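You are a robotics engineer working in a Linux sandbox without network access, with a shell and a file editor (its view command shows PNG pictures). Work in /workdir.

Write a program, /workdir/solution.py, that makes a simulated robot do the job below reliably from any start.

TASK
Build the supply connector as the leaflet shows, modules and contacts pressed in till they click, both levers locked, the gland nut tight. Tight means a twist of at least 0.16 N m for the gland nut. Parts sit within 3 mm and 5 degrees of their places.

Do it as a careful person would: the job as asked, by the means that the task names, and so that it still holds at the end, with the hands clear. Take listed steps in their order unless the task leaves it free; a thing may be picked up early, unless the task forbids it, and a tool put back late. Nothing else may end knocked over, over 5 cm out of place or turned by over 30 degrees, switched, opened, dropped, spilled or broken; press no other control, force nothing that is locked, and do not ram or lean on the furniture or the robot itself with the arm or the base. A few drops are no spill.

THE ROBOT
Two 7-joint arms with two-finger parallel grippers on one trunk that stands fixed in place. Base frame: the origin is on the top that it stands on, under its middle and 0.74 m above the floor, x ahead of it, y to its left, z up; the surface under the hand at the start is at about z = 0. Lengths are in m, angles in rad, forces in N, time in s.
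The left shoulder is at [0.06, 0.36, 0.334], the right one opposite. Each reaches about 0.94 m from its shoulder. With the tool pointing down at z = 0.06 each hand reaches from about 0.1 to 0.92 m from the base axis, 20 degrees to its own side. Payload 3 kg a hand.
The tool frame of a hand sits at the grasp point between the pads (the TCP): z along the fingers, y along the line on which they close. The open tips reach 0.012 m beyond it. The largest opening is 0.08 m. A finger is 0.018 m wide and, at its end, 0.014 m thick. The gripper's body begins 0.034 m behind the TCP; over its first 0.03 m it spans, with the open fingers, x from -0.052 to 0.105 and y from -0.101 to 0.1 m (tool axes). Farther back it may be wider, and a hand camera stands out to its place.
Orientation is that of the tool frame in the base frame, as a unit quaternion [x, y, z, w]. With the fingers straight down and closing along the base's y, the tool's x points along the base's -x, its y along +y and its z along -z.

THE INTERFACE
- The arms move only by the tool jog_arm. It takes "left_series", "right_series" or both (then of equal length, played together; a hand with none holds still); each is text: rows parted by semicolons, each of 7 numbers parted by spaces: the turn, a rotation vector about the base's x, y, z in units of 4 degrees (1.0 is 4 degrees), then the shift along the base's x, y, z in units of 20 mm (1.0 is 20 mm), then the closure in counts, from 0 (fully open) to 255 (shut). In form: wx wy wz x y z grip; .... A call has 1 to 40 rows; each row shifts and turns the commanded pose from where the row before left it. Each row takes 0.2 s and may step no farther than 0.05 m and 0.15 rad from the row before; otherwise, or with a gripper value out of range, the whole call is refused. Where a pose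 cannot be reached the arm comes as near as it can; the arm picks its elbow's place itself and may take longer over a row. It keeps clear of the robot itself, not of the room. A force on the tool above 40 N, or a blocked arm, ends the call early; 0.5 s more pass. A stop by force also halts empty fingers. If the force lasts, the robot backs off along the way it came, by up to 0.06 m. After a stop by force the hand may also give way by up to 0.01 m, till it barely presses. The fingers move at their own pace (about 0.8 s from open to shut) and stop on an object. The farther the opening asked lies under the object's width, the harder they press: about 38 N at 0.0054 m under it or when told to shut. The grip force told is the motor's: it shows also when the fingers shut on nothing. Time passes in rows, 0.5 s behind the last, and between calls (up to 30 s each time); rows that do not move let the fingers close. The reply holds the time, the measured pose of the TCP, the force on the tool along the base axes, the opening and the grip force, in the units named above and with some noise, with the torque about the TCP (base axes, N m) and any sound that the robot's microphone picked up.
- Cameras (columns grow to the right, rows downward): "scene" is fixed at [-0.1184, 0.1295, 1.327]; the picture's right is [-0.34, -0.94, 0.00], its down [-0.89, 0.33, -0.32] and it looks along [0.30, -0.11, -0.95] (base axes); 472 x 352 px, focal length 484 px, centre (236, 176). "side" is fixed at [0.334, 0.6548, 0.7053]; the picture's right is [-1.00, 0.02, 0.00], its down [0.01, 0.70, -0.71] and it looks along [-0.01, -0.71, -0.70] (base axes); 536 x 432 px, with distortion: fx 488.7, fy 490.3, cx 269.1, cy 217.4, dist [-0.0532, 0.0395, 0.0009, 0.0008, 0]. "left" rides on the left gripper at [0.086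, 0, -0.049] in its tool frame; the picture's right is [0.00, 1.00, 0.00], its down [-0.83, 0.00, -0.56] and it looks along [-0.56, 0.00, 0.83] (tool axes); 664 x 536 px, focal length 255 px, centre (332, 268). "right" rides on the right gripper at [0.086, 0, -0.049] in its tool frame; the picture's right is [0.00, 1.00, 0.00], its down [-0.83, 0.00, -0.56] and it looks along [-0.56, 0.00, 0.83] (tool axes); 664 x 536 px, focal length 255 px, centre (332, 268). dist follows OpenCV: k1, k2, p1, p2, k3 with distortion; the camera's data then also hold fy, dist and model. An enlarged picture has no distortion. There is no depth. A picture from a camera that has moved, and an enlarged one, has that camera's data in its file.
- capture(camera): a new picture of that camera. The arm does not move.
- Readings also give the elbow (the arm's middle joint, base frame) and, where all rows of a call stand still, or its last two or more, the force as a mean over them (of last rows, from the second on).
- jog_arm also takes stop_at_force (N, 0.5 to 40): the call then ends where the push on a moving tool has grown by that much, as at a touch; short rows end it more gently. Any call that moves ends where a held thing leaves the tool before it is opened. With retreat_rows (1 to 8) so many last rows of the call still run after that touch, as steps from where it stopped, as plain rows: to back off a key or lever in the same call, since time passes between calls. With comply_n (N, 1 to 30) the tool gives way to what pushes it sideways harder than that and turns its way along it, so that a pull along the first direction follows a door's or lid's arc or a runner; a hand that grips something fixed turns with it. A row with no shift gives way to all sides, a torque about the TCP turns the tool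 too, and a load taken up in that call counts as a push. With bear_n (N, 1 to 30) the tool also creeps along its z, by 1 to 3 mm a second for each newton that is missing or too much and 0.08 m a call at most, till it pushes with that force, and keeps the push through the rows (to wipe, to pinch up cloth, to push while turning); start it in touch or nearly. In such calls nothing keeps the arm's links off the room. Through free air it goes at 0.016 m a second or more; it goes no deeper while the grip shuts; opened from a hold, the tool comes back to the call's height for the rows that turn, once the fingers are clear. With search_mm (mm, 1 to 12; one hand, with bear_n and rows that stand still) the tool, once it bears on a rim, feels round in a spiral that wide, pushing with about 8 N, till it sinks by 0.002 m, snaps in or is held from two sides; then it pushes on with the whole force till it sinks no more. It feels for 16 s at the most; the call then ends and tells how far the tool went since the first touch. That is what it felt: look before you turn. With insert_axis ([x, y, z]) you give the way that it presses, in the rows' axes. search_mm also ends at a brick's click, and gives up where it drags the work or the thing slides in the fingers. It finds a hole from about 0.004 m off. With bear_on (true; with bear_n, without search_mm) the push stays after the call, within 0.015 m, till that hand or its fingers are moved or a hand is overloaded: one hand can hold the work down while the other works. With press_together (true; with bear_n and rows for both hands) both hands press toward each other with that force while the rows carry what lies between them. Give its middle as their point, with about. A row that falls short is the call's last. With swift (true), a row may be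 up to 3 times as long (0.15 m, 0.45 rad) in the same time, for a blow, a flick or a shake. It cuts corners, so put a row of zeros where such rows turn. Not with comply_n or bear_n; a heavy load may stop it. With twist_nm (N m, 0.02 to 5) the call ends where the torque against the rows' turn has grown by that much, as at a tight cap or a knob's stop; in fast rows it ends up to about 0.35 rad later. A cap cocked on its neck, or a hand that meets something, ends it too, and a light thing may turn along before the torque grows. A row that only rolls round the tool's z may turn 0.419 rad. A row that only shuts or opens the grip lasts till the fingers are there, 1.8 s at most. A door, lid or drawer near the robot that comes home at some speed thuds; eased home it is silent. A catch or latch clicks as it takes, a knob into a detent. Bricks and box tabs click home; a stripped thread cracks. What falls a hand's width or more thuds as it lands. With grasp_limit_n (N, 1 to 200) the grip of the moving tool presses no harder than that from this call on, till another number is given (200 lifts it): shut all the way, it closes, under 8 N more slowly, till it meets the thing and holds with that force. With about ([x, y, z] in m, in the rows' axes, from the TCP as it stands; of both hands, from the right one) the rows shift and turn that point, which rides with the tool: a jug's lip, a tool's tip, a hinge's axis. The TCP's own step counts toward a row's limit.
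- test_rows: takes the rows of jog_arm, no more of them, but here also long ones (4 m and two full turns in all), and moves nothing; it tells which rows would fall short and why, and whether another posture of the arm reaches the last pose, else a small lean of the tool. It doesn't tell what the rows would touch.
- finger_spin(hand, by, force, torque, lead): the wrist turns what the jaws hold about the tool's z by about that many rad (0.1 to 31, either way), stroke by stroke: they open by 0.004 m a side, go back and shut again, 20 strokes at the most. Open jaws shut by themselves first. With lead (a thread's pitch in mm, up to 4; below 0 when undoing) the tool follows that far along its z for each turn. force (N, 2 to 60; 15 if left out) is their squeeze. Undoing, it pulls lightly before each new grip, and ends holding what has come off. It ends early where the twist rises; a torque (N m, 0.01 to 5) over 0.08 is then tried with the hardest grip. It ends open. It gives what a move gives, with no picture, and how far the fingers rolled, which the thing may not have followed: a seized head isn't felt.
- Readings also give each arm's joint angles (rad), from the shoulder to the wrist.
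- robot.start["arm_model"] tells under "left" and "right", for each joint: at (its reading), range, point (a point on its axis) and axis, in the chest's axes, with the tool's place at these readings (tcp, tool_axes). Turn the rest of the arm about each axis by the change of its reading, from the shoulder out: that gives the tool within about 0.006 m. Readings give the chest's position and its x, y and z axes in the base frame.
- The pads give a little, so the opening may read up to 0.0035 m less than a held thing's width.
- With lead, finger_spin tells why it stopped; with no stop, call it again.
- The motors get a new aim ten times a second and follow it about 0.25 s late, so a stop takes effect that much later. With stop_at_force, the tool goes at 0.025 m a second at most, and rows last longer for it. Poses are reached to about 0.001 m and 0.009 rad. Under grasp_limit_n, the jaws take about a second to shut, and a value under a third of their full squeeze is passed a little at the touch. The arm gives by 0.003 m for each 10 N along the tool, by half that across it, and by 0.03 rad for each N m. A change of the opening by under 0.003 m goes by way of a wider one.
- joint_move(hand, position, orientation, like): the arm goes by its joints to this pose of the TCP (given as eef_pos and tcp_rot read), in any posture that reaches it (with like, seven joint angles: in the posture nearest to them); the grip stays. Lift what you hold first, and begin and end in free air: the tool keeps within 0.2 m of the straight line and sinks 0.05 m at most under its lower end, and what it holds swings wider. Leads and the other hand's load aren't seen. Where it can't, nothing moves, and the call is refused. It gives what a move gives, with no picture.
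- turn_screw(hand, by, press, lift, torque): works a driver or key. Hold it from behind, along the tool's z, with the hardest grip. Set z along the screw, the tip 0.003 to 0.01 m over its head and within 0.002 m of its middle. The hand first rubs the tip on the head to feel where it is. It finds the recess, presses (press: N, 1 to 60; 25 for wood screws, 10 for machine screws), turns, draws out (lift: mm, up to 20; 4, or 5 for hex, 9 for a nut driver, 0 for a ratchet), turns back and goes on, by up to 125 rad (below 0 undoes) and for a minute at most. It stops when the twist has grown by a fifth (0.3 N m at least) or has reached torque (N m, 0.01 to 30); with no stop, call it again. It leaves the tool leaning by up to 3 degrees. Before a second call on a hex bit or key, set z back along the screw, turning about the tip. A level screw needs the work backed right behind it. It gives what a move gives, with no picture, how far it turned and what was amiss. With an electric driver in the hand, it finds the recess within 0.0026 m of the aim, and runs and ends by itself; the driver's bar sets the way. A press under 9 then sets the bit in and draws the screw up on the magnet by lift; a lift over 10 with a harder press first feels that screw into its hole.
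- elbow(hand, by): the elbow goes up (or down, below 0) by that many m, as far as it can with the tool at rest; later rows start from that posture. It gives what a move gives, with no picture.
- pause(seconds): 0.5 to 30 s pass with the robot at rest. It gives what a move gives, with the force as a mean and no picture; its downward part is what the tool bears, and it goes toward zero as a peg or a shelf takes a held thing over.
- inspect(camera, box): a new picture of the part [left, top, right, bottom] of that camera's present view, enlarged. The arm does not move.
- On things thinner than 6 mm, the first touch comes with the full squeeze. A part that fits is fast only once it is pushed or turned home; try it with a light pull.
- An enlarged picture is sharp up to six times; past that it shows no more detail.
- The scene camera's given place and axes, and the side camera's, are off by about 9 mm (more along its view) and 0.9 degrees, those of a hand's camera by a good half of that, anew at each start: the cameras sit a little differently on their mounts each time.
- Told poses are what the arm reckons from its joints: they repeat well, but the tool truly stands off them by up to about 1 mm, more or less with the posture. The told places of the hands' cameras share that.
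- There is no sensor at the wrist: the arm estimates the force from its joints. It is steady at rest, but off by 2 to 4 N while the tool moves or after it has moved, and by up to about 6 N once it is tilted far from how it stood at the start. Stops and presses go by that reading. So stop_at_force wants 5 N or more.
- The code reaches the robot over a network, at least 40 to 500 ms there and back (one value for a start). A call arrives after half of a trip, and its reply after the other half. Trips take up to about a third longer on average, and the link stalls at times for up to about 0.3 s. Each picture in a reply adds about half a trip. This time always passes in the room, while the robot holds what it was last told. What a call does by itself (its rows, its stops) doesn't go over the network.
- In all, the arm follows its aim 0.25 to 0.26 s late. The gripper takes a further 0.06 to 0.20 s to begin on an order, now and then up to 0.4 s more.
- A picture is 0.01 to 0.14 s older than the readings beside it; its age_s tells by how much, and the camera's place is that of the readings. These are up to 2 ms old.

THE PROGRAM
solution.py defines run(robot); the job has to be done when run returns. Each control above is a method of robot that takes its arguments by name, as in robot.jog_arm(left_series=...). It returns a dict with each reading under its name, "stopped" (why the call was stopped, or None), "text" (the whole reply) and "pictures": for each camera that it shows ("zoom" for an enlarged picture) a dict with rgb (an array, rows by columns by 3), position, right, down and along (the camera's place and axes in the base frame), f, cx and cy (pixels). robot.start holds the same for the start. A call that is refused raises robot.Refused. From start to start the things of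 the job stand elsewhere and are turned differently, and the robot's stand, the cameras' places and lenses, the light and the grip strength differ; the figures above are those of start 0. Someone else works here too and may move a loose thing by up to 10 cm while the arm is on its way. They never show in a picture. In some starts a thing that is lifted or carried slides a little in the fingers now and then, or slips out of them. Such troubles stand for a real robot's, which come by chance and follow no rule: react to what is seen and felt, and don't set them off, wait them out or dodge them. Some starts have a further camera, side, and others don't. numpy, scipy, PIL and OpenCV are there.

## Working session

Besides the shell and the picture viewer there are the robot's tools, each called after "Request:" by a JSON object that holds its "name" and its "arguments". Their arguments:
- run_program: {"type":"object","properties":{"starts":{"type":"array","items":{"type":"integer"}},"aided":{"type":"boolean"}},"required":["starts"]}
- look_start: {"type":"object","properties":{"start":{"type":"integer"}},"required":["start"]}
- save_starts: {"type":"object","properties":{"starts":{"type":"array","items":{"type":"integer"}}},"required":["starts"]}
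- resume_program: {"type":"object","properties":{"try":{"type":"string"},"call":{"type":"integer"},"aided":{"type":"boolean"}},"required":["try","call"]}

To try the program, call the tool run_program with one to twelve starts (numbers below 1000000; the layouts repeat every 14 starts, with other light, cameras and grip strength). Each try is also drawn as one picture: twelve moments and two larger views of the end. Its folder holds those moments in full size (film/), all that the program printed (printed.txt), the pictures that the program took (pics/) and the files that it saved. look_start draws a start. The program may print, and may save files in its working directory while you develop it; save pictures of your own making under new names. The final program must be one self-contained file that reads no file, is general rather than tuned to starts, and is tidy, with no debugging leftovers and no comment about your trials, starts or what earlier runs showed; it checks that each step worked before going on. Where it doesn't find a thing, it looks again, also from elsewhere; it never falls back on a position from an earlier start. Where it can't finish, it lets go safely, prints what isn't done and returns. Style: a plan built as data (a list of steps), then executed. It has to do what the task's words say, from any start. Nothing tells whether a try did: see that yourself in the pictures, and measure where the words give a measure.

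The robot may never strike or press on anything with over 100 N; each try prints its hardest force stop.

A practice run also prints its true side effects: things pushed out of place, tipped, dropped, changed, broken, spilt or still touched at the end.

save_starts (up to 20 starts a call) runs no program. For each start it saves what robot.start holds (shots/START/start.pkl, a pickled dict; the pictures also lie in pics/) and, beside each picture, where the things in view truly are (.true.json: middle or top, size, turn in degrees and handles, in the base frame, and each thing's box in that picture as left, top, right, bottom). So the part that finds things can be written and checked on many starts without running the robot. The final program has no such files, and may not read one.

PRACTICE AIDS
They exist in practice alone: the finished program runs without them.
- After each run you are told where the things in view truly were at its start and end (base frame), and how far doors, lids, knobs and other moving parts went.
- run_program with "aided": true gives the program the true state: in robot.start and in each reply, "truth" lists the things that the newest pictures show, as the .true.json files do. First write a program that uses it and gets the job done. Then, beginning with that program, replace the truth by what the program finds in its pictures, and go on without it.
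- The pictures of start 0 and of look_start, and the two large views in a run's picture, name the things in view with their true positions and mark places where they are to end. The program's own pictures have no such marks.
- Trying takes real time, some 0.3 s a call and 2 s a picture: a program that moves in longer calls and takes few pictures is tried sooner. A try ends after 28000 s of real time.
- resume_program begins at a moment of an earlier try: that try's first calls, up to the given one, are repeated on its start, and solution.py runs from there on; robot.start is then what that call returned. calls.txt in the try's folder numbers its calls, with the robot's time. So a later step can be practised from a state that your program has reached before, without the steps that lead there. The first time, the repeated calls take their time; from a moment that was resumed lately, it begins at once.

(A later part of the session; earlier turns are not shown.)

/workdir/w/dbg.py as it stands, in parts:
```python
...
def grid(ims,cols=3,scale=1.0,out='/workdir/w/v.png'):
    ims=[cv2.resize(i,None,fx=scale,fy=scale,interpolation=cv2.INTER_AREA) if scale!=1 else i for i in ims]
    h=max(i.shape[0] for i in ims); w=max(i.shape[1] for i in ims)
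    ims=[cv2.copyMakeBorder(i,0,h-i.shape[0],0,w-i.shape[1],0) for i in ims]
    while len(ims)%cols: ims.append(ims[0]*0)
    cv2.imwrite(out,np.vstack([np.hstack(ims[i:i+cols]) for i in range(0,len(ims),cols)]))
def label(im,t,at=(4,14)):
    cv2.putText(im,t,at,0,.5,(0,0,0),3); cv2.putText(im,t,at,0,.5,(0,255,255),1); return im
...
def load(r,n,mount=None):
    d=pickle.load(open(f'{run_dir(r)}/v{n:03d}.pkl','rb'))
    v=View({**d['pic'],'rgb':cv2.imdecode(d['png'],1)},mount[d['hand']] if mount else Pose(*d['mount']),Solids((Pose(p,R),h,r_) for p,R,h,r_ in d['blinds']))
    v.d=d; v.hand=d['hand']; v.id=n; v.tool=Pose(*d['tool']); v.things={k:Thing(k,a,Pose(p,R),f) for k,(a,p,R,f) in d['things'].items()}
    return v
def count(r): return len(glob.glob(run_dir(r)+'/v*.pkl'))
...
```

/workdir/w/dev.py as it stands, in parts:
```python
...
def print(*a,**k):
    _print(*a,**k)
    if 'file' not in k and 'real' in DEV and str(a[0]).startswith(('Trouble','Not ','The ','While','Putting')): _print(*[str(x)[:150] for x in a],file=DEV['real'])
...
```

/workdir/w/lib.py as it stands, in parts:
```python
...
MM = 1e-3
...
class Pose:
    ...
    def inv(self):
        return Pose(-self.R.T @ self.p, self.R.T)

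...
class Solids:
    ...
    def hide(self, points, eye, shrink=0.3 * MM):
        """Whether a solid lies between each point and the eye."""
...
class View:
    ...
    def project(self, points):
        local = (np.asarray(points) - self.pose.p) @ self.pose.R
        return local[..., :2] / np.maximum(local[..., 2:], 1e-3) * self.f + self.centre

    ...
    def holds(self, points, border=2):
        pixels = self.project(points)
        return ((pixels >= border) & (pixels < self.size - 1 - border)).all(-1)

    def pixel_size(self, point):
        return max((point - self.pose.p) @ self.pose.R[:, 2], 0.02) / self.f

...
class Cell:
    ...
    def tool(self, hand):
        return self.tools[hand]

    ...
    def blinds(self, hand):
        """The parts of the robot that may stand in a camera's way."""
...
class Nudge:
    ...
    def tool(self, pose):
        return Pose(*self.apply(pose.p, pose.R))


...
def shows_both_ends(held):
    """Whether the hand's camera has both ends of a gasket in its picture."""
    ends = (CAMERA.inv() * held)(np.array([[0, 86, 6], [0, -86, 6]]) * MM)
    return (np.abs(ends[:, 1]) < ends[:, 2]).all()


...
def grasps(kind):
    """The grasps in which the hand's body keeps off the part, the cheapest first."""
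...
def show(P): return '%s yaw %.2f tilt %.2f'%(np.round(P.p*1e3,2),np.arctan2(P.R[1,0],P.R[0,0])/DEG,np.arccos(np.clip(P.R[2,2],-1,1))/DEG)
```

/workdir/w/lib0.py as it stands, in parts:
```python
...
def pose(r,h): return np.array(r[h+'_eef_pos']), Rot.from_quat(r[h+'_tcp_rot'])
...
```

View /workdir/runs/048_start86/film.png

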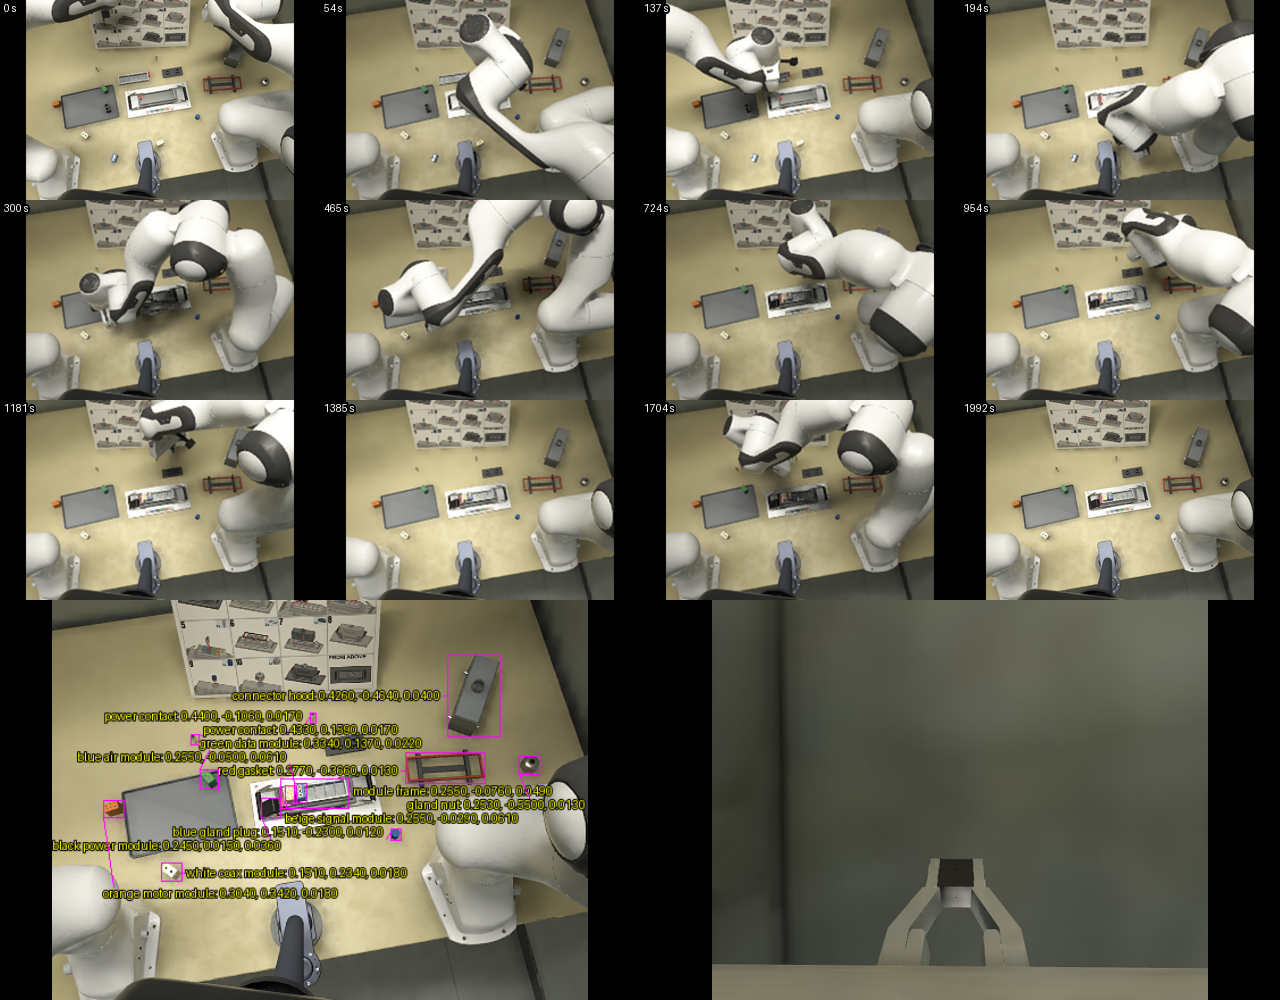

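```bash
cd /workdir/w && cat > t71.py <<'E'
import sys
from dbg import *
run=sys.argv[1]; p=np.array(list(map(float,sys.argv[2].split(','))))*MM; lo,hi=int(sys.argv[3]),int(sys.argv[4])
out=[]
for n in range(lo,min(hi,count(run))+1):
    v=load(run,n)
    if v.holds(p,40) and not v.blinds.hide(p[None],v.pose.p)[0]: out.append((v.pixel_size(p),n,v))
print([(n,round(s*1e3,2)) for s,n,v in out])
ims=[];seen=set()
for s,n,v in sorted(out,key=lambda e:e[0]):
    key=tuple(np.round(v.pose.p/.03))
    if key in seen: continue
    seen.add(key); c=v.project(p); r=.045/s
    M=np.array([[160/r,0,160-c[0]*160/r],[0,160/r,160-c[1]*160/r]])
    g=cv2.warpAffine(np.ascontiguousarray(v.rgb[...,::-1]),M,(320,320),flags=cv2.INTER_CUBIC); ims.append(label((255*(g/255.)**.6).astype(np.uint8),str(n)))
grid(ims[:8],4)
E
python t71.py 048_start86 245,15,36 71 200; grep -c "" ../runs/048_start86/calls.log; grep -l "slipped out" ../runs/0[3-4]*/calls.log | while read f; do echo $f $(grep -h "Trouble.*slipped out" $f | sed 's/.*: the //' | tr '\n' ';'); done
```

```text
[(71, np.float64(0.75)), (72, np.float64(0.55)), (73, np.float64(0.55)), (74, np.float64(0.75)), (91, np.float64(0.75)), (92, np.float64(0.76)), (93, np.float64(0.84)), (110, np.float64(0.7)), (112, np.float64(0.49)), (115, np.float64(0.79)), (123, np.float64(0.91)), (124, np.float64(0.85)), (126, np.float64(0.61)), (128, np.float64(0.63)), (130, np.float64(0.73)), (131, np.float64(0.73)), (136, np.float64(0.99)), (138, np.float64(0.58)), (149, np.float64(0.27)), (152, np.float64(0.17)), (153, np.float64(0.22)), (154, np.float64(0.21)), (155, np.float64(0.16)), (156, np.float64(0.2)), (157, np.float64(0.16)), (166, np.float64(0.33))]
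2268
../runs/039_start54/calls.log gasket slipped out of the fingers;
../runs/041_start76/calls.log
../runs/041_start77/calls.log
../runs/041_start82/calls.log gasket slipped out of the fingers;
../runs/048_start86/calls.log black module slipped out of the fingers;
../runs/048_start88/calls.log
```

View /workdir/w/v.png

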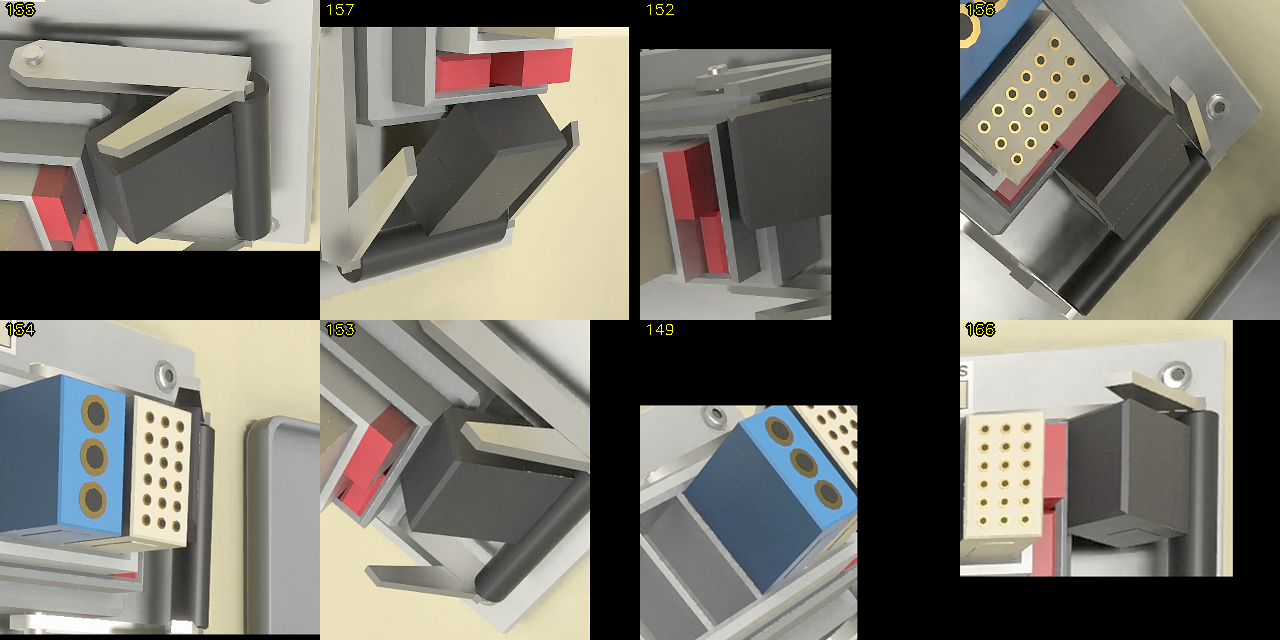

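```bash
cd /workdir && awk '/===== the gasket on the housing 0/,/===== the hood/' runs/048_start88/calls.log | grep -v "view\|inspect\|STATE" | cut -c1-210 | grep -v "^$" | awk '!/pause/' | head -70
```

```text
===== the gasket on the housing 0 step 14 cpu 112 rss 509
pick gasket ('right', '[  0.   -10.91  12.88] yaw -90.00 tilt 165.00', 73, np.float64(5.5), Nudge(skew=0.0, offset=0.0, leeway=0.0))
370 t=534.2 joint_move left {} p [576.5  -1.8 497.2] F [-1.5, -2.3, -0.3] open 14.9 g 0.1 q [0.621, -0.059, -0.002, 1.88, -0.054, 0.836, 0.649] drift 0.11 
371 t=536.5 joint_move left {} p [535.8 359.9 846.2] F [-2.3, -5.8, 3.4] open 14.9 g 0.0 q [0.007, -0.449, -0.005, 1.599, 0.002, 1.0, 0.0] drift 0.01 
372 t=538.5 jog_arm right {'right_series': 1, 'grasp_limit_n': 200} p [ 535.2 -360.4  847.6] F [-0.2, -0.9, -2.5] open 73.4 g 0.0  
373 t=540.5 joint_move right {} p [ 625.3 -545.   689.7] F [2.0, -0.4, 0.0] open 73.4 g 0.0 q [-0.126, -0.279, -0.117, 1.848, -0.593, 0.682, -0.068] drift 0.01 
374 t=542.0 joint_move right {} p [ 629.5 -650.6  484.2] F [3.4, -1.5, -1.9] open 73.4 g 0.0 q [-0.3, -0.106, -0.182, 2.1, -1.185, 0.361, -0.134] drift 0.07 
375 t=543.6 joint_move right {} p [ 519.2 -662.2  242.4] F [2.5, 0.5, 2.0] open 73.4 g 0.0 q [-0.422, 0.063, -0.297, 2.349, -1.834, 0.044, -0.159] drift 0.08 
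376 t=545.2 joint_move right {} p [ 293.  -568.6   81.8] F [1.1, 0.3, 0.7] open 73.4 g 0.1 q [-0.412, 0.234, -0.559, 2.62, -2.347, -0.281, -0.314] drift 0.07 
377 t=546.2 joint_move right {} p [ 225.1 -610.6   51.2] F [-0.9, -0.9, 2.1] open 73.4 g 0.1 q [-0.468, 0.318, -0.627, 2.621, -2.457, -0.159, -0.396] drift 0.20 
378 t=547.4 joint_move right {} p [ 182.2 -502.3   76. ] F [-0.3, -0.7, 0.7] open 73.4 g 0.1 q [-0.445, 0.326, -0.621, 2.697, -2.662, -0.489, -0.34] drift 0.02 
loose gasket [ 172.78 -478.98   10.66] yaw 22.20 tilt 0.00 moved [-0.1  0.6  0.7] 0.69 256
380 t=549.1 jog_arm right {'right_series': 5} p [ 181.  -498.3   60.7] F [-0.6, 0.5, 0.6] open 73.4 g 0.1  
381 t=551.6 jog_arm right {'right_series': 10, 'stop_at_force': 8} p [ 176.7 -488.2   23.8] F [-1.6, -1.3, 3.0] open 73.4 g 0.0  
382 t=555.9 jog_arm right {'right_series': 1, 'grasp_limit_n': 2} p [ 176.7 -488.3   24.3] F [-0.4, -1.2, 3.1] open 37.3 g 3.2  
gripped 37.3 [-0.2054  0.7819  0.7545]
384 t=559.0 jog_arm right {'right_series': 5} p [ 176.7 -488.3   79.6] F [-1.3, 2.7, 0.8] open 37.3 g 3.1  
held gasket moved [ 5.  -0.3  8.9] [ 0.  24.5  0. ] 0.77 106
Trouble with the gasket on the housing: the gasket cannot be brought there as it is held
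386 t=561.2 jog_arm right {'right_series': 5} p [ 176.2 -488.5  119.2] F [-1.3, 1.9, 1.5] open 37.3 g 2.8  right hand out of reach, approached as far as the arm can: row 4 (row 4: joint 5, 6 at its end (1 is at
While clearing the right hand: the gasket cannot be brought there as it is held
388 t=563.5 jog_arm right {'right_series': 5} p [ 176.2 -488.5  119. ] F [-1.4, 1.5, 1.1] open 37.3 g 2.7  right hand out of reach, approached as far as the arm can: row 1 (row 1: joint 5, 6 at its end (1 is at
While clearing the right hand: the gasket cannot be brought there as it is held
390 t=565.9 jog_arm right {'right_series': 5} p [ 176.4 -487.7  119.9] F [-0.6, 0.1, 0.6] open 37.3 g 2.7  right hand out of reach, approached as far as the arm can: row 1 (row 1: joint 5, 6 at its end (1 is at
While clearing the right hand: the gasket cannot be brought there as it is held
392 t=572.2 jog_arm right {'right_series': 24, 'stop_at_force': 6} p [ 176.1 -487.5   26. ] F [0.0, 1.0, 1.4] open 37.3 g 3.0  stopped in row 21 (right hand): the force on the tool changed by as much as was ask
394 t=574.7 jog_arm right {'right_series': 1, 'grasp_limit_n': 200} p [ 176.1 -487.6   26.1] F [-0.5, 1.0, 1.8] open 61.3 g 0.0  
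395 t=576.2 jog_arm right {'right_series': 5} p [ 176.  -487.9   81. ] F [-1.4, -0.1, 0.4] open 61.3 g 0.1  
the gasket was set down out of place
===== the gasket on the housing 1 step 14 cpu 118 rss 509
396 t=583.4 joint_move right {} p [ 267.1 -676.5  257.9] F [2.8, -0.6, -0.4] open 61.3 g 0.1 q [-0.777, -0.323, -0.693, 2.803, -1.85, -0.342, -0.333] drift 0.02 
397 t=585.4 joint_move right {} p [ 230.5 -648.8  390.3] F [0.7, -0.4, -1.0] open 61.3 g 0.0 q [-1.281, -0.833, -0.178, 2.813, -2.234, -0.386, -1.194] drift 0.02 
398 t=587.3 joint_move right {} p [ 149.  -625.8  436. ] F [2.3, -1.8, -0.4] open 61.3 g 0.1 q [-1.77, -1.34, 0.323, 2.827, -2.613, -0.422, -2.065] drift 0.03 
399 t=589.9 joint_move right {} p [-104.4 -706.5  469. ] F [0.7, -4.0, 0.4] open 61.3 g 0.1 q [-1.81, -0.93, -0.49, 2.791, -1.937, -0.03, -0.721] drift 0.04 
400 t=591.8 joint_move right {} p [-282.3 -634.2  358.1] F [2.2, -0.4, 2.1] open 61.3 g 0.1 q [-1.826, -0.723, -0.887, 2.761, -1.648, 0.175, 0.009] drift 0.02 
401 t=593.5 joint_move right {} p [-365.8 -456.   212. ] F [0.3, -0.4, 2.6] open 61.3 g 0.1 q [-1.869, -0.483, -1.258, 2.735, -1.335, 0.346, 0.728] drift 0.02 
402 t=595.1 joint_move right {} p [-201.  -580.   165.9] F [0.1, -1.5, 0.7] open 61.3 g 0.2 q [-1.466, -0.532, -1.124, 2.824, -0.693, 0.761, 0.469] drift 0.02 
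403 t=596.7 joint_move right {} p [  47.  -576.1  178.3] F [-0.9, 0.2, 0.1] open 61.3 g 0.0 q [-1.063, -0.59, -0.991, 2.911, -0.061, 1.182, 0.222] drift 0.02 
405 t=602.6 joint_move right {} p [ -17.  -627.3  352.3] F [1.2, 0.5, -0.5] open 61.3 g 0.0 q [-1.276, -1.112, -0.871, 2.747, -0.031, 1.325, -1.108] drift 0.01 
406 t=604.5 joint_move right {} p [ 213.6 -573.8  282.4] F [0.1, 2.4, -0.1] open 61.3 g 0.1 q [-0.648, -0.792, -0.344, 2.838, -0.155, 1.271, -0.339] drift 0.00 
407 t=606.3 joint_move right {} p [ 279.  -386.2  192.9] F [1.8, 1.2, -0.6] open 61.3 g 0.2 q [-0.021, -0.476, 0.188, 2.927, -0.283, 1.218, 0.428] drift 0.00 
409 t=608.1 joint_move right {} p [ 305.7 -458.2  197.7] F [1.1, -0.2, 2.7] open 61.3 g 0.0 q [-0.195, -0.302, -0.04, 2.752, -0.241, 1.251, -0.058] drift 0.00 
411 t=609.9 joint_move right {} p [ 266.4 -543.1  210.8] F [-0.1, 1.4, 2.6] open 61.3 g 0.0 q [-0.311, -0.377, -0.4, 2.735, -0.173, 1.241, -0.641] drift 0.00 
  cand gasket [ 172.49 -478.17   10.  ] yaw 22.08 tilt 0.00 1.36
FOUND gasket [ 172.49 -478.17   10.  ] yaw 22.08 tilt 0.00 1.36 False
pick gasket ('right', '[ 0.   10.91 12.88] yaw 90.00 tilt 165.00', 73, np.float64(5.5), Nudge(skew=0.0, offset=0.0, leeway=0.0))
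413 t=612.6 jog_arm right {'right_series': 1, 'grasp_limit_n': 200} p [ 266.6 -543.   210.7] F [0.1, 1.0, 2.6] open 73.3 g 0.1  
414 t=614.5 joint_move right {} p [ 217.9 -634.2  260.9] F [-0.3, -0.6, 1.6] open 73.3 g 0.1 q [-0.457, -0.644, -0.365, 2.838, -0.756, 1.154, -0.901] drift 0.01 
415 t=616.2 joint_move right {} p [ 311.2 -688.6  199.6] F [1.2, -1.2, -0.1] open 73.3 g 0.0 q [-0.469, -0.257, -0.442, 2.784, -1.515, 0.501, -0.672] drift 0.01 
416 t=618.0 joint_move right {} p [ 279.2 -570.1   88.2] F [3.0, -1.2, 0.6] open 73.3 g 0.0 q [-0.372, 0.122, -0.654, 2.747, -2.197, -0.154, -0.543] drift 0.10 
417 t=619.9 joint_move right {} p [ 388.6 -667.6  130.4] F [0.3, -1.3, 1.3] open 73.3 g 0.1 q [-0.679, 0.141, -0.162, 2.478, -2.473, 0.086, 0.368] drift 0.04 
418 t=621.5 joint_move right {} p [ 181.6 -501.    75.9] F [0.1, 0.6, 1.2] open 73.3 g 0.0 q [-0.616, 0.297, -0.424, 2.688, -2.779, -0.466, -0.204] drift 0.02 
loose gasket [ 173.   -477.92   10.66] yaw -157.93 tilt 0.00 moved [0.5 0.3 0.7] 0.69 258
420 t=623.0 jog_arm right {'right_series': 4} p [ 179.9 -497.5   60.7] F [-0.1, 1.0, 1.3] open 73.3 g 0.1  
421 t=624.3 jog_arm right {'right_series': 4} p [ 181.4 -497.    60.7] F [-0.8, 0.4, -0.4] open 73.3 g 0.1  
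422 t=625.7 jog_arm right {'right_series': 4} p [ 181.4 -497.    60.7] F [-0.9, 0.1, 0.2] open 73.3 g 0.0  
423 t=628.2 jog_arm right {'right_series': 10, 'stop_at_force': 8} p [ 177.  -487.7   23. ] F [-1.0, -0.6, 1.1] open 73.3 g 0.1  
424 t=632.1 jog_arm right {'right_series': 1, 'grasp_limit_n': 2} p [ 177.1 -487.8   23.1] F [-0.6, -0.1, 1.4] open 37.0 g 2.5  
gripped 37.2 [ 0.0006  0.2237 -0.4425]
426 t=635.2 jog_arm right {'right_series': 5} p [ 176.6 -487.6   77.8] F [0.5, -0.8, 1.0] open 37.2 g 3.2  
held gasket moved [4.2 0.5 8.9] [ 0.1 24.5 -0.7] 0.57 104
Trouble with the gasket on the housing: the gasket cannot be brought there as it is held
428 t=637.4 jog_arm right {'right_series': 5} p [ 177.1 -486.7  119.2] F [-1.9, 0.5, -0.3] open 37.2 g 3.1  right hand out of reach, approached as far as the arm can: row 4 (row 4: joint 5, 6 at its end (1 is a
While clearing the right hand: the gasket cannot be brought there as it is held
430 t=639.7 jog_arm right {'right_series': 5} p [ 177.2 -486.9  120.2] F [-1.5, -0.5, 0.7] open 37.2 g 3.2  right hand out of reach, approached as far as the arm can: row 1 (row 1: joint 5, 6 at its end (1 is a
While clearing the right hand: the gasket cannot be brought there as it is held
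432 t=642.0 jog_arm right {'right_series': 5} p [ 177.  -486.9  121.2] F [-1.2, -1.1, 1.6] open 37.2 g 3.6  right hand out of reach, approached as far as the arm can: row 1 (row 1: joint 5, 6 at its end (1 is a
While clearing the right hand: the gasket cannot be brought there as it is held
434 t=648.6 jog_arm right {'right_series': 25, 'stop_at_force': 6} p [ 176.  -486.8   24.2] F [0.1, 0.1, 4.4] open 37.1 g 2.7  stopped in row 22 (right hand): the force on the tool changed by as much as was ask
436 t=650.9 jog_arm right {'right_series': 1, 'grasp_limit_n': 200} p [ 176.  -486.7   24.1] F [0.5, 0.2, 2.9] open 61.2 g 0.1  
```

```bash
cd /workdir && cat src/e_paths.py
```

```text
# ------------------------------------------------------------------- paths

JOINT_WEIGHT = np.array([1.0, 1.0, 0.8, 1.0, 0.5, 0.5, 0.3])
ROOMY = 0.03


def sphere_gap(a, radii_a, b, radii_b):
    """Smallest gap between two sets of spheres, for each of a number of postures."""
    squares = (a ** 2).sum(-1)[..., None] + (b ** 2).sum(-1)[..., None, :] - 2 * a @ np.swapaxes(b, -1, -2)
    return (np.sqrt(np.maximum(squares, 0)) - radii_a[:, None] - radii_b).min((-1, -2))


class Space:
    """What one arm has to keep clear of. A slack is the room left beyond the safety margin, up to ROOMY."""

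    def __init__(self, hand, things, other_arm, opening, load=None):
        self.hand, self.other_arm, self.opening = hand, other_arm, opening
        self.things = things
        self.load = np.zeros((0, 4)) if load is None else load

    def solid_slack(self, solids, centres, radii, margin):
        return (solids.distance(centres, radii.max(initial=0) + margin + ROOMY) - radii - margin).min(-1, initial=ROOMY)

    def tool_rules(self, opening=None, leeway=0.0):
        """Solids, the spheres on the hand that keep off them, and the margin between the two."""
        fingers = finger_spheres(self.opening if opening is None else opening)
        whole = np.r_[HAND_SPHERES, fingers]
        return ((COLUMNS, whole, 34 * MM - leeway), (self.things, np.r_[fingers, self.load], 0.7 * MM),
                (self.things, HAND_SPHERES, max(3 * MM - leeway, -MM)), (FEET + STAND, np.r_[whole, self.load], 6 * MM))

    def tool_slack(self, p, R, opening=None, leeway=0.0):
        """The slack of the hand at some poses; where it is below zero, it is not reckoned to the end."""
        slack = np.full(p.shape[:-1], ROOMY)
        R = np.broadcast_to(R, slack.shape + (3, 3))
        for solids, spheres, margin in self.tool_rules(opening, leeway):
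            rows = slack > 0
            there = self.solid_slack(solids, carried(spheres, p[rows], R[rows]), spheres[:, 3], margin)
            slack[rows] = np.minimum(slack[rows], there)
        return slack

    def arm_slacks(self, q):
        centres = arm_spheres(link_frames(self.hand, q))
        links, outer, moving = (LINK_OF > 0) & (LINK_OF < 6), (LINK_OF > 1) & (LINK_OF < 6), LINK_OF > 0
        inner, far = LINK_OF < 2, LINK_OF > 3
        return [self.solid_slack(self.things, centres[:, links], LINK_RADII[links], 22 * MM),
                self.solid_slack(STAND, centres[:, outer], LINK_RADII[outer], 30 * MM),
                self.solid_slack(FEET, centres[:, outer], LINK_RADII[outer], 40 * MM),
                sphere_gap(centres[:, moving], LINK_RADII[moving], self.other_arm, LINK_RADII) - 40 * MM,
                sphere_gap(centres[:, inner], LINK_RADII[inner], centres[:, far], LINK_RADII[far]) - 27 * MM,
                (joint_room(q) - 0.04) * 0.2]

    def slacks(self, q):
        """For each posture (rows), its slack by each of the rules for the arm and the hand."""
        p, R = tool_frames(self.hand, q)
        of_hand = [self.solid_slack(solids, carried(spheres, p, R), spheres[:, 3], margin)
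                   for solids, spheres, margin in self.tool_rules()]
        return np.stack(self.arm_slacks(q) + of_hand, 1)

    def postures_along(self, poses):
        """Postures at the last of some poses from which straight moves pass through them all, and their slack."""
        q = postures(self.hand, poses[0], 60)
        slack = np.full(len(q), ROOMY)
        for pose in [poses[0], *stages(poses)]:
            if len(q):
                before, (q, arrived) = q, follow(self.hand, q, pose)
                calm = (0.35 - np.abs(q - before).max(1)) * 0.2     # near a singular posture, the joints race
                slack = np.minimum.reduce([slack, calm, *self.arm_slacks(q)])
                q, slack = q[arrived & (slack > 0)], slack[arrived & (slack > 0)]
        return q, slack


def between(a, b, share):
    return Pose(a.p + (b.p - a.p) * share, turn(turn_of(b.R @ a.R.T) * share) @ a.R)


def stages(poses, shift=0.04, angle=0.3):
    """Closely spaced poses along straight moves through some poses, without the first."""
    for a, b in zip(poses, poses[1:]):
        count = int(np.ceil(max(np.divide(a.gap(b), (shift, angle)).max(), 1)))
        yield from (between(a, b, (k + 1) / count) for k in range(count))


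def travel(a, b):
    return np.linalg.norm((a - b) * JOINT_WEIGHT, axis=-1)


def find_path(space, start, goals, headroom, tries=40):
    """Postures that lead by straight joint moves from the start to one of the goals, or None.

    Trees grow from both ends until they meet. The tool rises at most by the headroom above the higher end.
    """
    ends = np.r_[[start], goals]
    end_slacks = space.slacks(ends) - MM
    highest = tool_frames(space.hand, ends)[0][:, 2].max()
    ceiling = max(min(highest + headroom, 0.6), highest + 0.04)

    def free_part(a, b):
        q = np.linspace(a, b, int(np.abs(b - a).max() / 0.03) + 2)
        wanted = np.minimum((end_slacks + 0.025 * travel(q[:, None], ends)[..., None]).min(1), 0.6 * ROOMY)
        free = (space.slacks(q) >= wanted).all(1) & (tool_frames(space.hand, q)[0][:, 2] < ceiling)
        return (b, True) if free.all() else (q[max(free.argmin() - 3, 0)], False)

    def shortened(path):
        last = next(k for k in range(len(path) - 1, 0, -1) if k == 1 or free_part(path[0], path[k])[1])
        return [path[last]] + (shortened(path[last:]) if last < len(path) - 1 else [])

    for goal in goals:
        if free_part(start, goal)[1]:
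            return [goal]
    trees = [[[start]], [[goal] for goal in goals]]
    random = np.random.default_rng(tries)
    for attempt in range(tries):
        goal = goals[random.integers(len(goals))]
        aim = start + (goal - start) * random.uniform(0.2, 0.8)
        aim = np.clip(aim + random.normal(0, 0.1 + attempt / 120, 7) / JOINT_WEIGHT ** 0.5, JOINT_LOW, JOINT_HIGH)
        if attempt % 3 < 2:
            p, R = tool_frames(space.hand, aim)
            lifted = Pose([*p[:2], min(ceiling - 0.03, random.uniform(0.15, 0.45))], R)
            aim = np.clip(follow(space.hand, aim[None], lifted)[0][0], JOINT_LOW + 0.15, JOINT_HIGH - 0.15)
        grown = {}
        for side in (attempt % 2, 1 - attempt % 2):
            branch = min(trees[side], key=lambda path: travel(path[-1], aim))
            aim, met = free_part(branch[-1], aim)
            grown[side] = branch + [aim]
            trees[side].append(grown[side])
        if met:
            return shortened(grown[0] + grown[1][-2::-1])
    return None


def gentle_legs(hand, a, b):
    """Splits a joint move until the tool stays close to the straight line of each leg."""
    p = tool_frames(hand, np.linspace(a, b, 11))[0]
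    bulge = np.linalg.norm(p - np.linspace(p[0], p[-1], 11), axis=1).max()
    if bulge < 0.06 and p[:, 2].min() > p[[0, -1], 2].min() - 0.02 and np.abs(b - a).max() < 1.6:
        return [b]
    return gentle_legs(hand, a, (a + b) / 2) + gentle_legs(hand, (a + b) / 2, b)
```

```bash
cd /workdir/w && awk '/===== the gasket on the housing 0/,/===== the hood/' ../runs/048_start88/calls.log | grep -B1 "^held\|^gripped\|^pick\|^Trouble" | grep -v "^--\|jog_arm\|pause\|^$\|STATE" | cut -c1-150; cat t61.py
```

```text
===== the gasket on the housing 0 step 14 cpu 112 rss 509
pick gasket ('right', '[  0.   -10.91  12.88] yaw -90.00 tilt 165.00', 73, np.float64(5.5), Nudge(skew=0.0, offset=0.0, leeway=0.0))
gripped 37.3 [-0.2054  0.7819  0.7545]
     view 126
held gasket moved [ 5.  -0.3  8.9] [ 0.  24.5  0. ] 0.77 106
Trouble with the gasket on the housing: the gasket cannot be brought there as it is held
FOUND gasket [ 172.49 -478.17   10.  ] yaw 22.08 tilt 0.00 1.36 False
pick gasket ('right', '[ 0.   10.91 12.88] yaw 90.00 tilt 165.00', 73, np.float64(5.5), Nudge(skew=0.0, offset=0.0, leeway=0.0))
gripped 37.2 [ 0.0006  0.2237 -0.4425]
     view 132
held gasket moved [4.2 0.5 8.9] [ 0.1 24.5 -0.7] 0.57 104
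Trouble with the gasket on the housing: the gasket cannot be brought there as it is held
FOUND gasket [ 171.59 -476.7    10.  ] yaw 21.91 tilt 0.00 1.37 False
pick gasket ('right', '[  0.   -10.91  12.88] yaw -90.00 tilt 165.00', 73, np.float64(6.2), Nudge(skew=0.0, offset=0.0, leeway=0.0))
gripped 38.2 [-0.089   0.4351  0.9393]
     view 138
held gasket moved [ 5.  -0.2  9.1] [-0.3 24.8 -0.3] 0.78 108
Trouble with the gasket on the housing: the gasket cannot be brought there as it is held
FOUND gasket [ 171.52 -475.7    10.  ] yaw 21.90 tilt 0.00 1.38 False
pick gasket ('right', '[  0.   -10.91  12.88] yaw -90.00 tilt 165.00', 73, np.float64(6.8), Nudge(skew=0.0, offset=0.0, leeway=0.0))
gripped 39.3 [-0.3851  0.5614  0.6509]
     view 144
held gasket moved [4.3 0.7 9.3] [ 0.2 24.5 -0.3] 0.78 107
Trouble with the gasket on the housing: the gasket cannot be brought there as it is held
FOUND gasket [ 176.06 -486.05   10.  ] yaw 21.87 tilt 0.00 1.37 False
pick gasket ('right', '[ 0.   20.91 12.88] yaw 90.00 tilt 165.00', 73, np.float64(9.1), Nudge(skew=0.0, offset=0.0, leeway=0.0))
gripped 39.7 [-0.5725  0.1695  0.9651]
     view 150
held gasket moved [ 7.6  0.5 16.3] [ 0.1 25.9 -0. ] 0.46 35
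Trouble with the gasket on the housing: the gasket cannot be brought there as it is held
FOUND gasket [ 178.37 -488.24   10.  ] yaw 21.24 tilt 0.00 1.41 False
pick gasket ('right', '[  0.   -20.91  12.88] yaw -90.00 tilt 165.00', 73, np.float64(10.1), Nudge(skew=0.0, offset=0.0, leeway=0.0))
gripped 37.8 [-0.9015  0.2343  0.9106]
     view 156
held gasket moved [0.5 0.6 6.3] [ 0.  10.1  0.1] 0.61 179
     view 157
held gasket moved [ 1.  -0.   1.7] [-0.   2.9  0. ] 0.52 160
     view 159
held gasket moved [ 0.2  0.1 -1. ] [-0.1 -0.3 -0.1] 0.75 155
     view 161
held gasket moved [ 0.  0. -0.] [-0.  0. -0.] 0.76 144
     view 163
held gasket moved [0.1 0.  0.1] [-0.   0.1 -0. ] 0.73 115
from dbg import *
import sys
r=sys.argv[1]; ims=[]
for n in map(int,sys.argv[2:]):
    v=load(r,n); name,p,R=v.d['load']; th=v.things[name]; th.width=.0572; th.squash=min((v.d['opening']+1.2*MM)/th.width,1)
    others=sum((t.solids() for k,t in v.things.items() if k!=name),Solids())
    ims.append(label(overlay(v,[(th.shape,v.tool*Pose(p,R))],others),'%d %s'%(n,(p*1e3).round(1))))
grid(ims,3,.85)
```

```bash
cd /workdir/w && python t61.py 048_start88 126 132 150 156 157 159
```

```text
(no output)
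```

View /workdir/w/v.png

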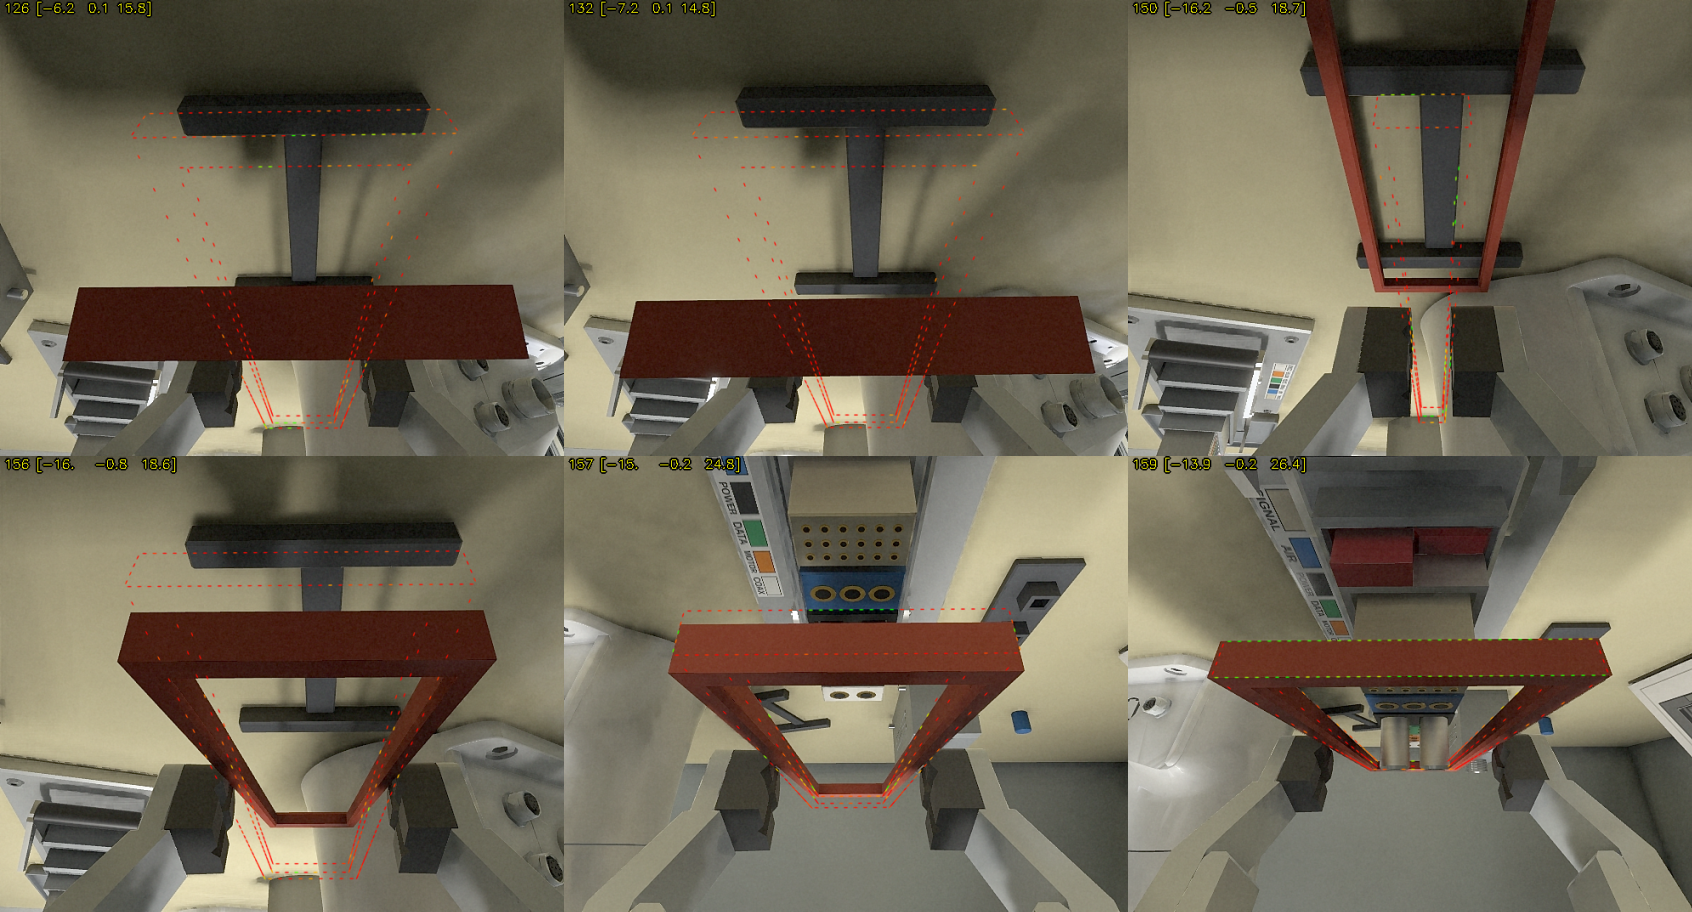

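```bash
cd /workdir && for f in runs/0{36,37,38,39,40,41,42,43,44,45,46,47,48}_*/calls.log; do awk -v f=$(basename $(dirname $f)) '/^pick gasket \(/{p=$0; n=0} /^gripped/{if(p){g=$2}} /grasp_limit_n.: 2}/{for(i=1;i<=NF;i++) if($i=="g") gf=$(i+1)} /^held gasket/{if(p && n<2){n++; s=$0; sub(/held gasket moved/,"",s); if(n==1){q=p; sub(/pick gasket/,"",q); sub(/, np.float.*/,"",q); printf "%s %s w%s g%s |%s", f,q,g,gf,s} else {print " |" s; p=""}}} /^Trouble|^=====/{if(p&&n==1){print ""}; p=""}' $f; done | tr -s ' ' | cut -c1-200; cd w; python - <<'E'
from lib import *
for g in grasps('gasket')[:24]: print(show(g.tool),round(g.cost,1),shows_both_ends(g.tool.inv()))
E
```

```text
039_start54 ('left', '[ 0. 62.25 12.18] yaw -90.00 tilt 140.00', 73 w42.1 g3.0 | [-12.3 0.5 9.7] [-0. -9.8 0.2] 0.67 218
039_start54 ('left', '[ 0. -61.75 12.53] yaw 90.00 tilt 150.00', 73 w39.8 g2.4 | [-3. 0.7 1.1] [0.1 0.2 0.1] 0.64 257 | [-1.1 0. 1. ] [ 0.3 -0.8 0.2] 0.64 260
040_start56 ('left', '[ 0. 20. 13.] yaw -90.00 tilt 180.00', 73 w43.5 g0.0 | [ 1.3 -0.2 1.1] [ 0.2 -0.2 -0. ] 0.63 230 | [ 4. -0. 0.] [0.2 0. 0. ] 0.62 206
041_start71 ('right', '[ 0. 20. 13.] yaw -90.00 tilt 180.00', 73 w43.2 g0.1 | [0.1 0.5 1.1] [ 0. -0.2 -0.2] 0.71 245 | [-0. -0. 0.3] [ 0.2 0.5 -0. ] 0.68 245
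041_start76 ('right', '[ 0. 10.91 12.88] yaw 90.00 tilt 165.00', 73 w50.8 g1.3 | [1.9 1.6 3.1] [ 0.3 -8.8 -0.3] 0.29 257
041_start76 ('right', '[ 0. -10.91 12.88] yaw -90.00 tilt 165.00', 73 w44.3 g1.0 | [-0.6 0.2 1.9] [ 0.2 -0.5 0.2] 0.58 200 | [-0.1 0. 0. ] [-0.1 0. -0.1] 0.65 211
041_start77 ('left', '[ 0. 20. 13.] yaw -90.00 tilt 180.00', 73 w38.2 g2.5 | [-4.6 0.6 0.8] [0.1 0.1 0. ] 0.51 230
041_start77 ('left', '[ 0. -20. 13.] yaw 90.00 tilt 180.00', 73 w47.0 g0.1 | [ 6.1 -0.5 -1.3] [ 0.9 -1.3 0. ] 0.34 204
041_start77 ('left', '[ 0. 20. 13.] yaw -90.00 tilt 180.00', 73 w43.7 g0.3 | [ 3. -0. 2.8] [-0. 0.2 0.1] 0.60 199 | [ 0.9 0.1 -0.1] [ 0.8 -0. -0. ] 0.59 210
041_start80 ('left', '[ 0. -20. 13.] yaw 90.00 tilt 180.00', 73 w36.5 g2.7 | [2.5 0.1 1.5] [-0.7 0.5 0.2] 0.57 198 | [-0.6 0.1 0.3] [ 0.3 0.2 -0. ] 0.54 204
041_start82 ('left', '[-12.25 -79.5 13.18] yaw -0.00 tilt 140.00', 15 w4.1 g | [-0.6 -0.9 3. ] [0.3 1.6 0.7] 0.63 313 | [-0.1 0. 0.3] [-0.3 1.5 -0.1] 0.67 369
041_start82 ('left', '[ 0. -20. 14.] yaw 90.00 tilt 180.00', 73 w40.9 g2.0 | [-1.3 -0.2 1. ] [-0.1 -0.1 -0.1] 0.57 237 | [-4.2 0.1 0.4] [ 0.1 0.4 -0. ] 0.57 228
041_start82 ('left', '[ 0. -10.91 12.88] yaw -90.00 tilt 165.00', 73 w57.1 g3.8 | [-4. -0.1 6.2] [ 0.3 3.8 -0.4] 0.73 170
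041_start82 ('left', '[ 0. -10.91 12.88] yaw -90.00 tilt 165.00', 73 w57.1 g4.3 | [ 3.8 -1.3 14.5] [-0.2 23.6 -0. ] 0.31 69
041_start82 ('left', '[ 0. 20.91 12.88] yaw 90.00 tilt 165.00', 73 w56.9 g12.2 | [5.5 0.7 4.3] [ 0.2 -2.2 -0. ] 0.47 118 | [11.4 -0.6 17.7] [ 0.1 27.3 0.1] 0.32 102
041_start82 ('right', '[ 0. -20.91 12.88] yaw -90.00 tilt 165.00', 73 w56.9 g3.8 | [ 2.4 0.6 -11.2] [ -0.3 -47.6 -0. ] 0.55 242
041_start82 ('left', '[ 0. -20. 14.] yaw 90.00 tilt 180.00', 63 w34.9 g0.3 | [ 2.2 0. -9.9] [-0.1 26.2 0. ] 0.24 5
041_start82 ('right', '[ 0. 20. 14.] yaw -90.00 tilt 180.00', 73 w40.0 g0.1 | [0.3 1.4 3.5] [-0.2 9.9 -0.7] 0.29 179
041_start83 ('right', '[ 0. 79.5 14. ] yaw -0.00 tilt 180.00', 21 w3.8 g | [0.1 0.5 0.4] [-0.1 0.1 -0.3] 0.57 219 | [ 0.2 -0. 0.4] [-0.2 0.4 -0.4] 0.54 225
041_start83 ('right', '[ 0. -20. 14.] yaw 90.00 tilt 180.00', 73 w42.1 g1.5 | [-0.1 0.3 0.5] [ 0.2 -0.5 -0.2] 0.61 243 | [ 0. 0.1 -0.2] [-0. 0.1 -0. ] 0.68 243
044_start76 ('right', '[ 0. 10.91 12.88] yaw 90.00 tilt 165.00', 73 w42.1 g1.6 | [-0.3 -0.6 2. ] [ 0. -0.3 0. ] 0.63 196 | [-0. 0.1 0. ] [-0. -0. -0.1] 0.64 207
045_start82 ('left', '[-12.25 -79.5 13.18] yaw -0.00 tilt 140.00', 15 w4.1 g | [ 0.3 0. -0. ] [ 0.2 -0.5 0.1] 0.67 305 | [ 0.1 -0. -0.1] [-0.2 0.9 -0.1] 0.65 307
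045_start82 ('left', '[ 0. -20. 14.] yaw 90.00 tilt 180.00', 73 w39.2 g2.2 | [ 0. -0.2 1.2] [-0.2 -0.1 -0. ] 0.58 230 | [ 0. -0. -0.1] [-0.1 -0.1 0. ] 0.54 232
046_start82 ('left', '[ 0. -10.91 12.88] yaw -90.00 tilt 165.00', 73 w57.1 g3.4 | [-5.8 0.4 0.3] [ 0.8 1.1 -0.4] 0.36 151
047_start82 ('left', '[ 0. -10.91 12.88] yaw -90.00 tilt 165.00', 73 w57.1 g12.0 | [-4.5 -0.1 1.6] [ 0.8 1.2 -0.5] 0.73 146 | [-0. -0. 0.] [ 0.1 0. -0. ] 0.70 158
048_start87 ('right', '[ 0. 10.91 12.88] yaw 90.00 tilt 165.00', 73 w40.6 g1.6 | [-0.8 0. 1.2] [ 0.1 -0.1 -0.2] 0.62 217 | [-0.1 0. -0.2] [-0.1 -0.2 -0. ] 0.60 222
048_start88 ('right', '[ 0. -10.91 12.88] yaw -90.00 tilt 165.00', 73 w37.3 g3.2 | [ 5. -0.3 8.9] [ 0. 24.5 0. ] 0.77 106
048_start88 ('right', '[ 0. 10.91 12.88] yaw 90.00 tilt 165.00', 73 w37.2 g2.5 | [4.2 0.5 8.9] [ 0.1 24.5 -0.7] 0.57 104
048_start88 ('right', '[ 0. -10.91 12.88] yaw -90.00 tilt 165.00', 73 w38.2 g2.7 | [ 5. -0.2 9.1] [-0.3 24.8 -0.3] 0.78 108
048_start88 ('right', '[ 0. -10.91 12.88] yaw -90.00 tilt 165.00', 73 w39.3 g0.6 | [4.3 0.7 9.3] [ 0.2 24.5 -0.3] 0.78 107
048_start88 ('right', '[ 0. 20.91 12.88] yaw 90.00 tilt 165.00', 73 w39.7 g0.7 | [ 7.6 0.5 16.3] [ 0.1 25.9 -0. ] 0.46 35
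048_start88 ('right', '[ 0. -20.91 12.88] yaw -90.00 tilt 165.00', 73 w37.8 g1.5 | [0.5 0.6 6.3] [ 0. 10.1 0.1] 0.61 179 | [ 1. -0. 1.7] [-0. 2.9 0. ] 0.52 160
048_start89 ('right', '[ 0. -79.5 14. ] yaw -0.00 tilt 180.00', 21 w3.8 g | [-1.9 -0.6 0.3] [-0.6 -0.4 -0.6] 0.60 212 | [ 17.3 -1.3 -12.9] [0.1 9.7 0.1] 0.76 197
048_start89 ('right', '[ 0. 20. 14.] yaw -90.00 tilt 180.00', 73 w38.6 g3.0 | [-0. 0.3 1.9] [0. 0.6 0.1] 0.66 221 | [ 0. -0.1 -0.9] [ 0.1 -1. 0. ] 0.66 230
048_start93 ('left', '[ 0. -79.5 14. ] yaw -0.00 tilt 180.00', 21 w3.9 g | [-1. -0.5 -0.4] [-0.1 0.4 -0.3] 0.57 216 | [ 2.2 -0.1 0.8] [-1. 2. 0.] 0.35 220
048_start93 ('left', '[ 0. -20. 14.] yaw 90.00 tilt 180.00', 73 w40.5 g2.1 | [-0. 0.1 2.1] [ 0.1 0.8 -0.2] 0.62 235 | [ 0. 0. -0.4] [ 0.3 -0.3 -0. ] 0.64 223
[ 0.  0. 13.] yaw 90.00 tilt 180.00 0.0 True
[ 0.  0. 13.] yaw -90.00 tilt 180.00 0.0 True
[ 0.    0.91 12.88] yaw 90.00 tilt 165.00 0.8 True
[ 0.    0.91 12.88] yaw -90.00 tilt 165.00 0.8 True
[ 0.   -0.91 12.88] yaw 90.00 tilt 165.00 0.8 True
[ 0.   -0.91 12.88] yaw -90.00 tilt 165.00 0.8 True
[  0. -10.  13.] yaw 90.00 tilt 180.00 1.0 True
[  0. -10.  13.] yaw -90.00 tilt 180.00 1.0 True
[ 0.  0. 14.] yaw 90.00 tilt 180.00 1.0 True
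[ 0.  0. 14.] yaw -90.00 tilt 180.00 1.0 True
[ 0. 10. 13.] yaw 90.00 tilt 180.00 1.0 True
[ 0. 10. 13.] yaw -90.00 tilt 180.00 1.0 True
[ 0.    1.75 12.53] yaw 90.00 tilt 150.00 1.6 True
[ 0.   -1.75 12.53] yaw -90.00 tilt 150.00 1.6 True
[  0.   -10.91  12.88] yaw 90.00 tilt 165.00 1.8 True
[  0.   -10.91  12.88] yaw -90.00 tilt 165.00 1.8 True
[ 0.    0.91 13.88] yaw 90.00 tilt 165.00 1.8 True
[ 0.    0.91 13.88] yaw -90.00 tilt 165.00 1.8 True
[ 0.   -0.91 13.88] yaw 90.00 tilt 165.00 1.8 True
[ 0.   -0.91 13.88] yaw -90.00 tilt 165.00 1.8 True
[ 0.   10.91 12.88] yaw 90.00 tilt 165.00 1.8 True
[ 0.   10.91 12.88] yaw -90.00 tilt 165.00 1.8 True
[ 0.    2.01 12.37] yaw 90.00 tilt 145.00 1.8 True
[ 0.   -2.01 12.37] yaw -90.00 tilt 145.00 1.8 True
```

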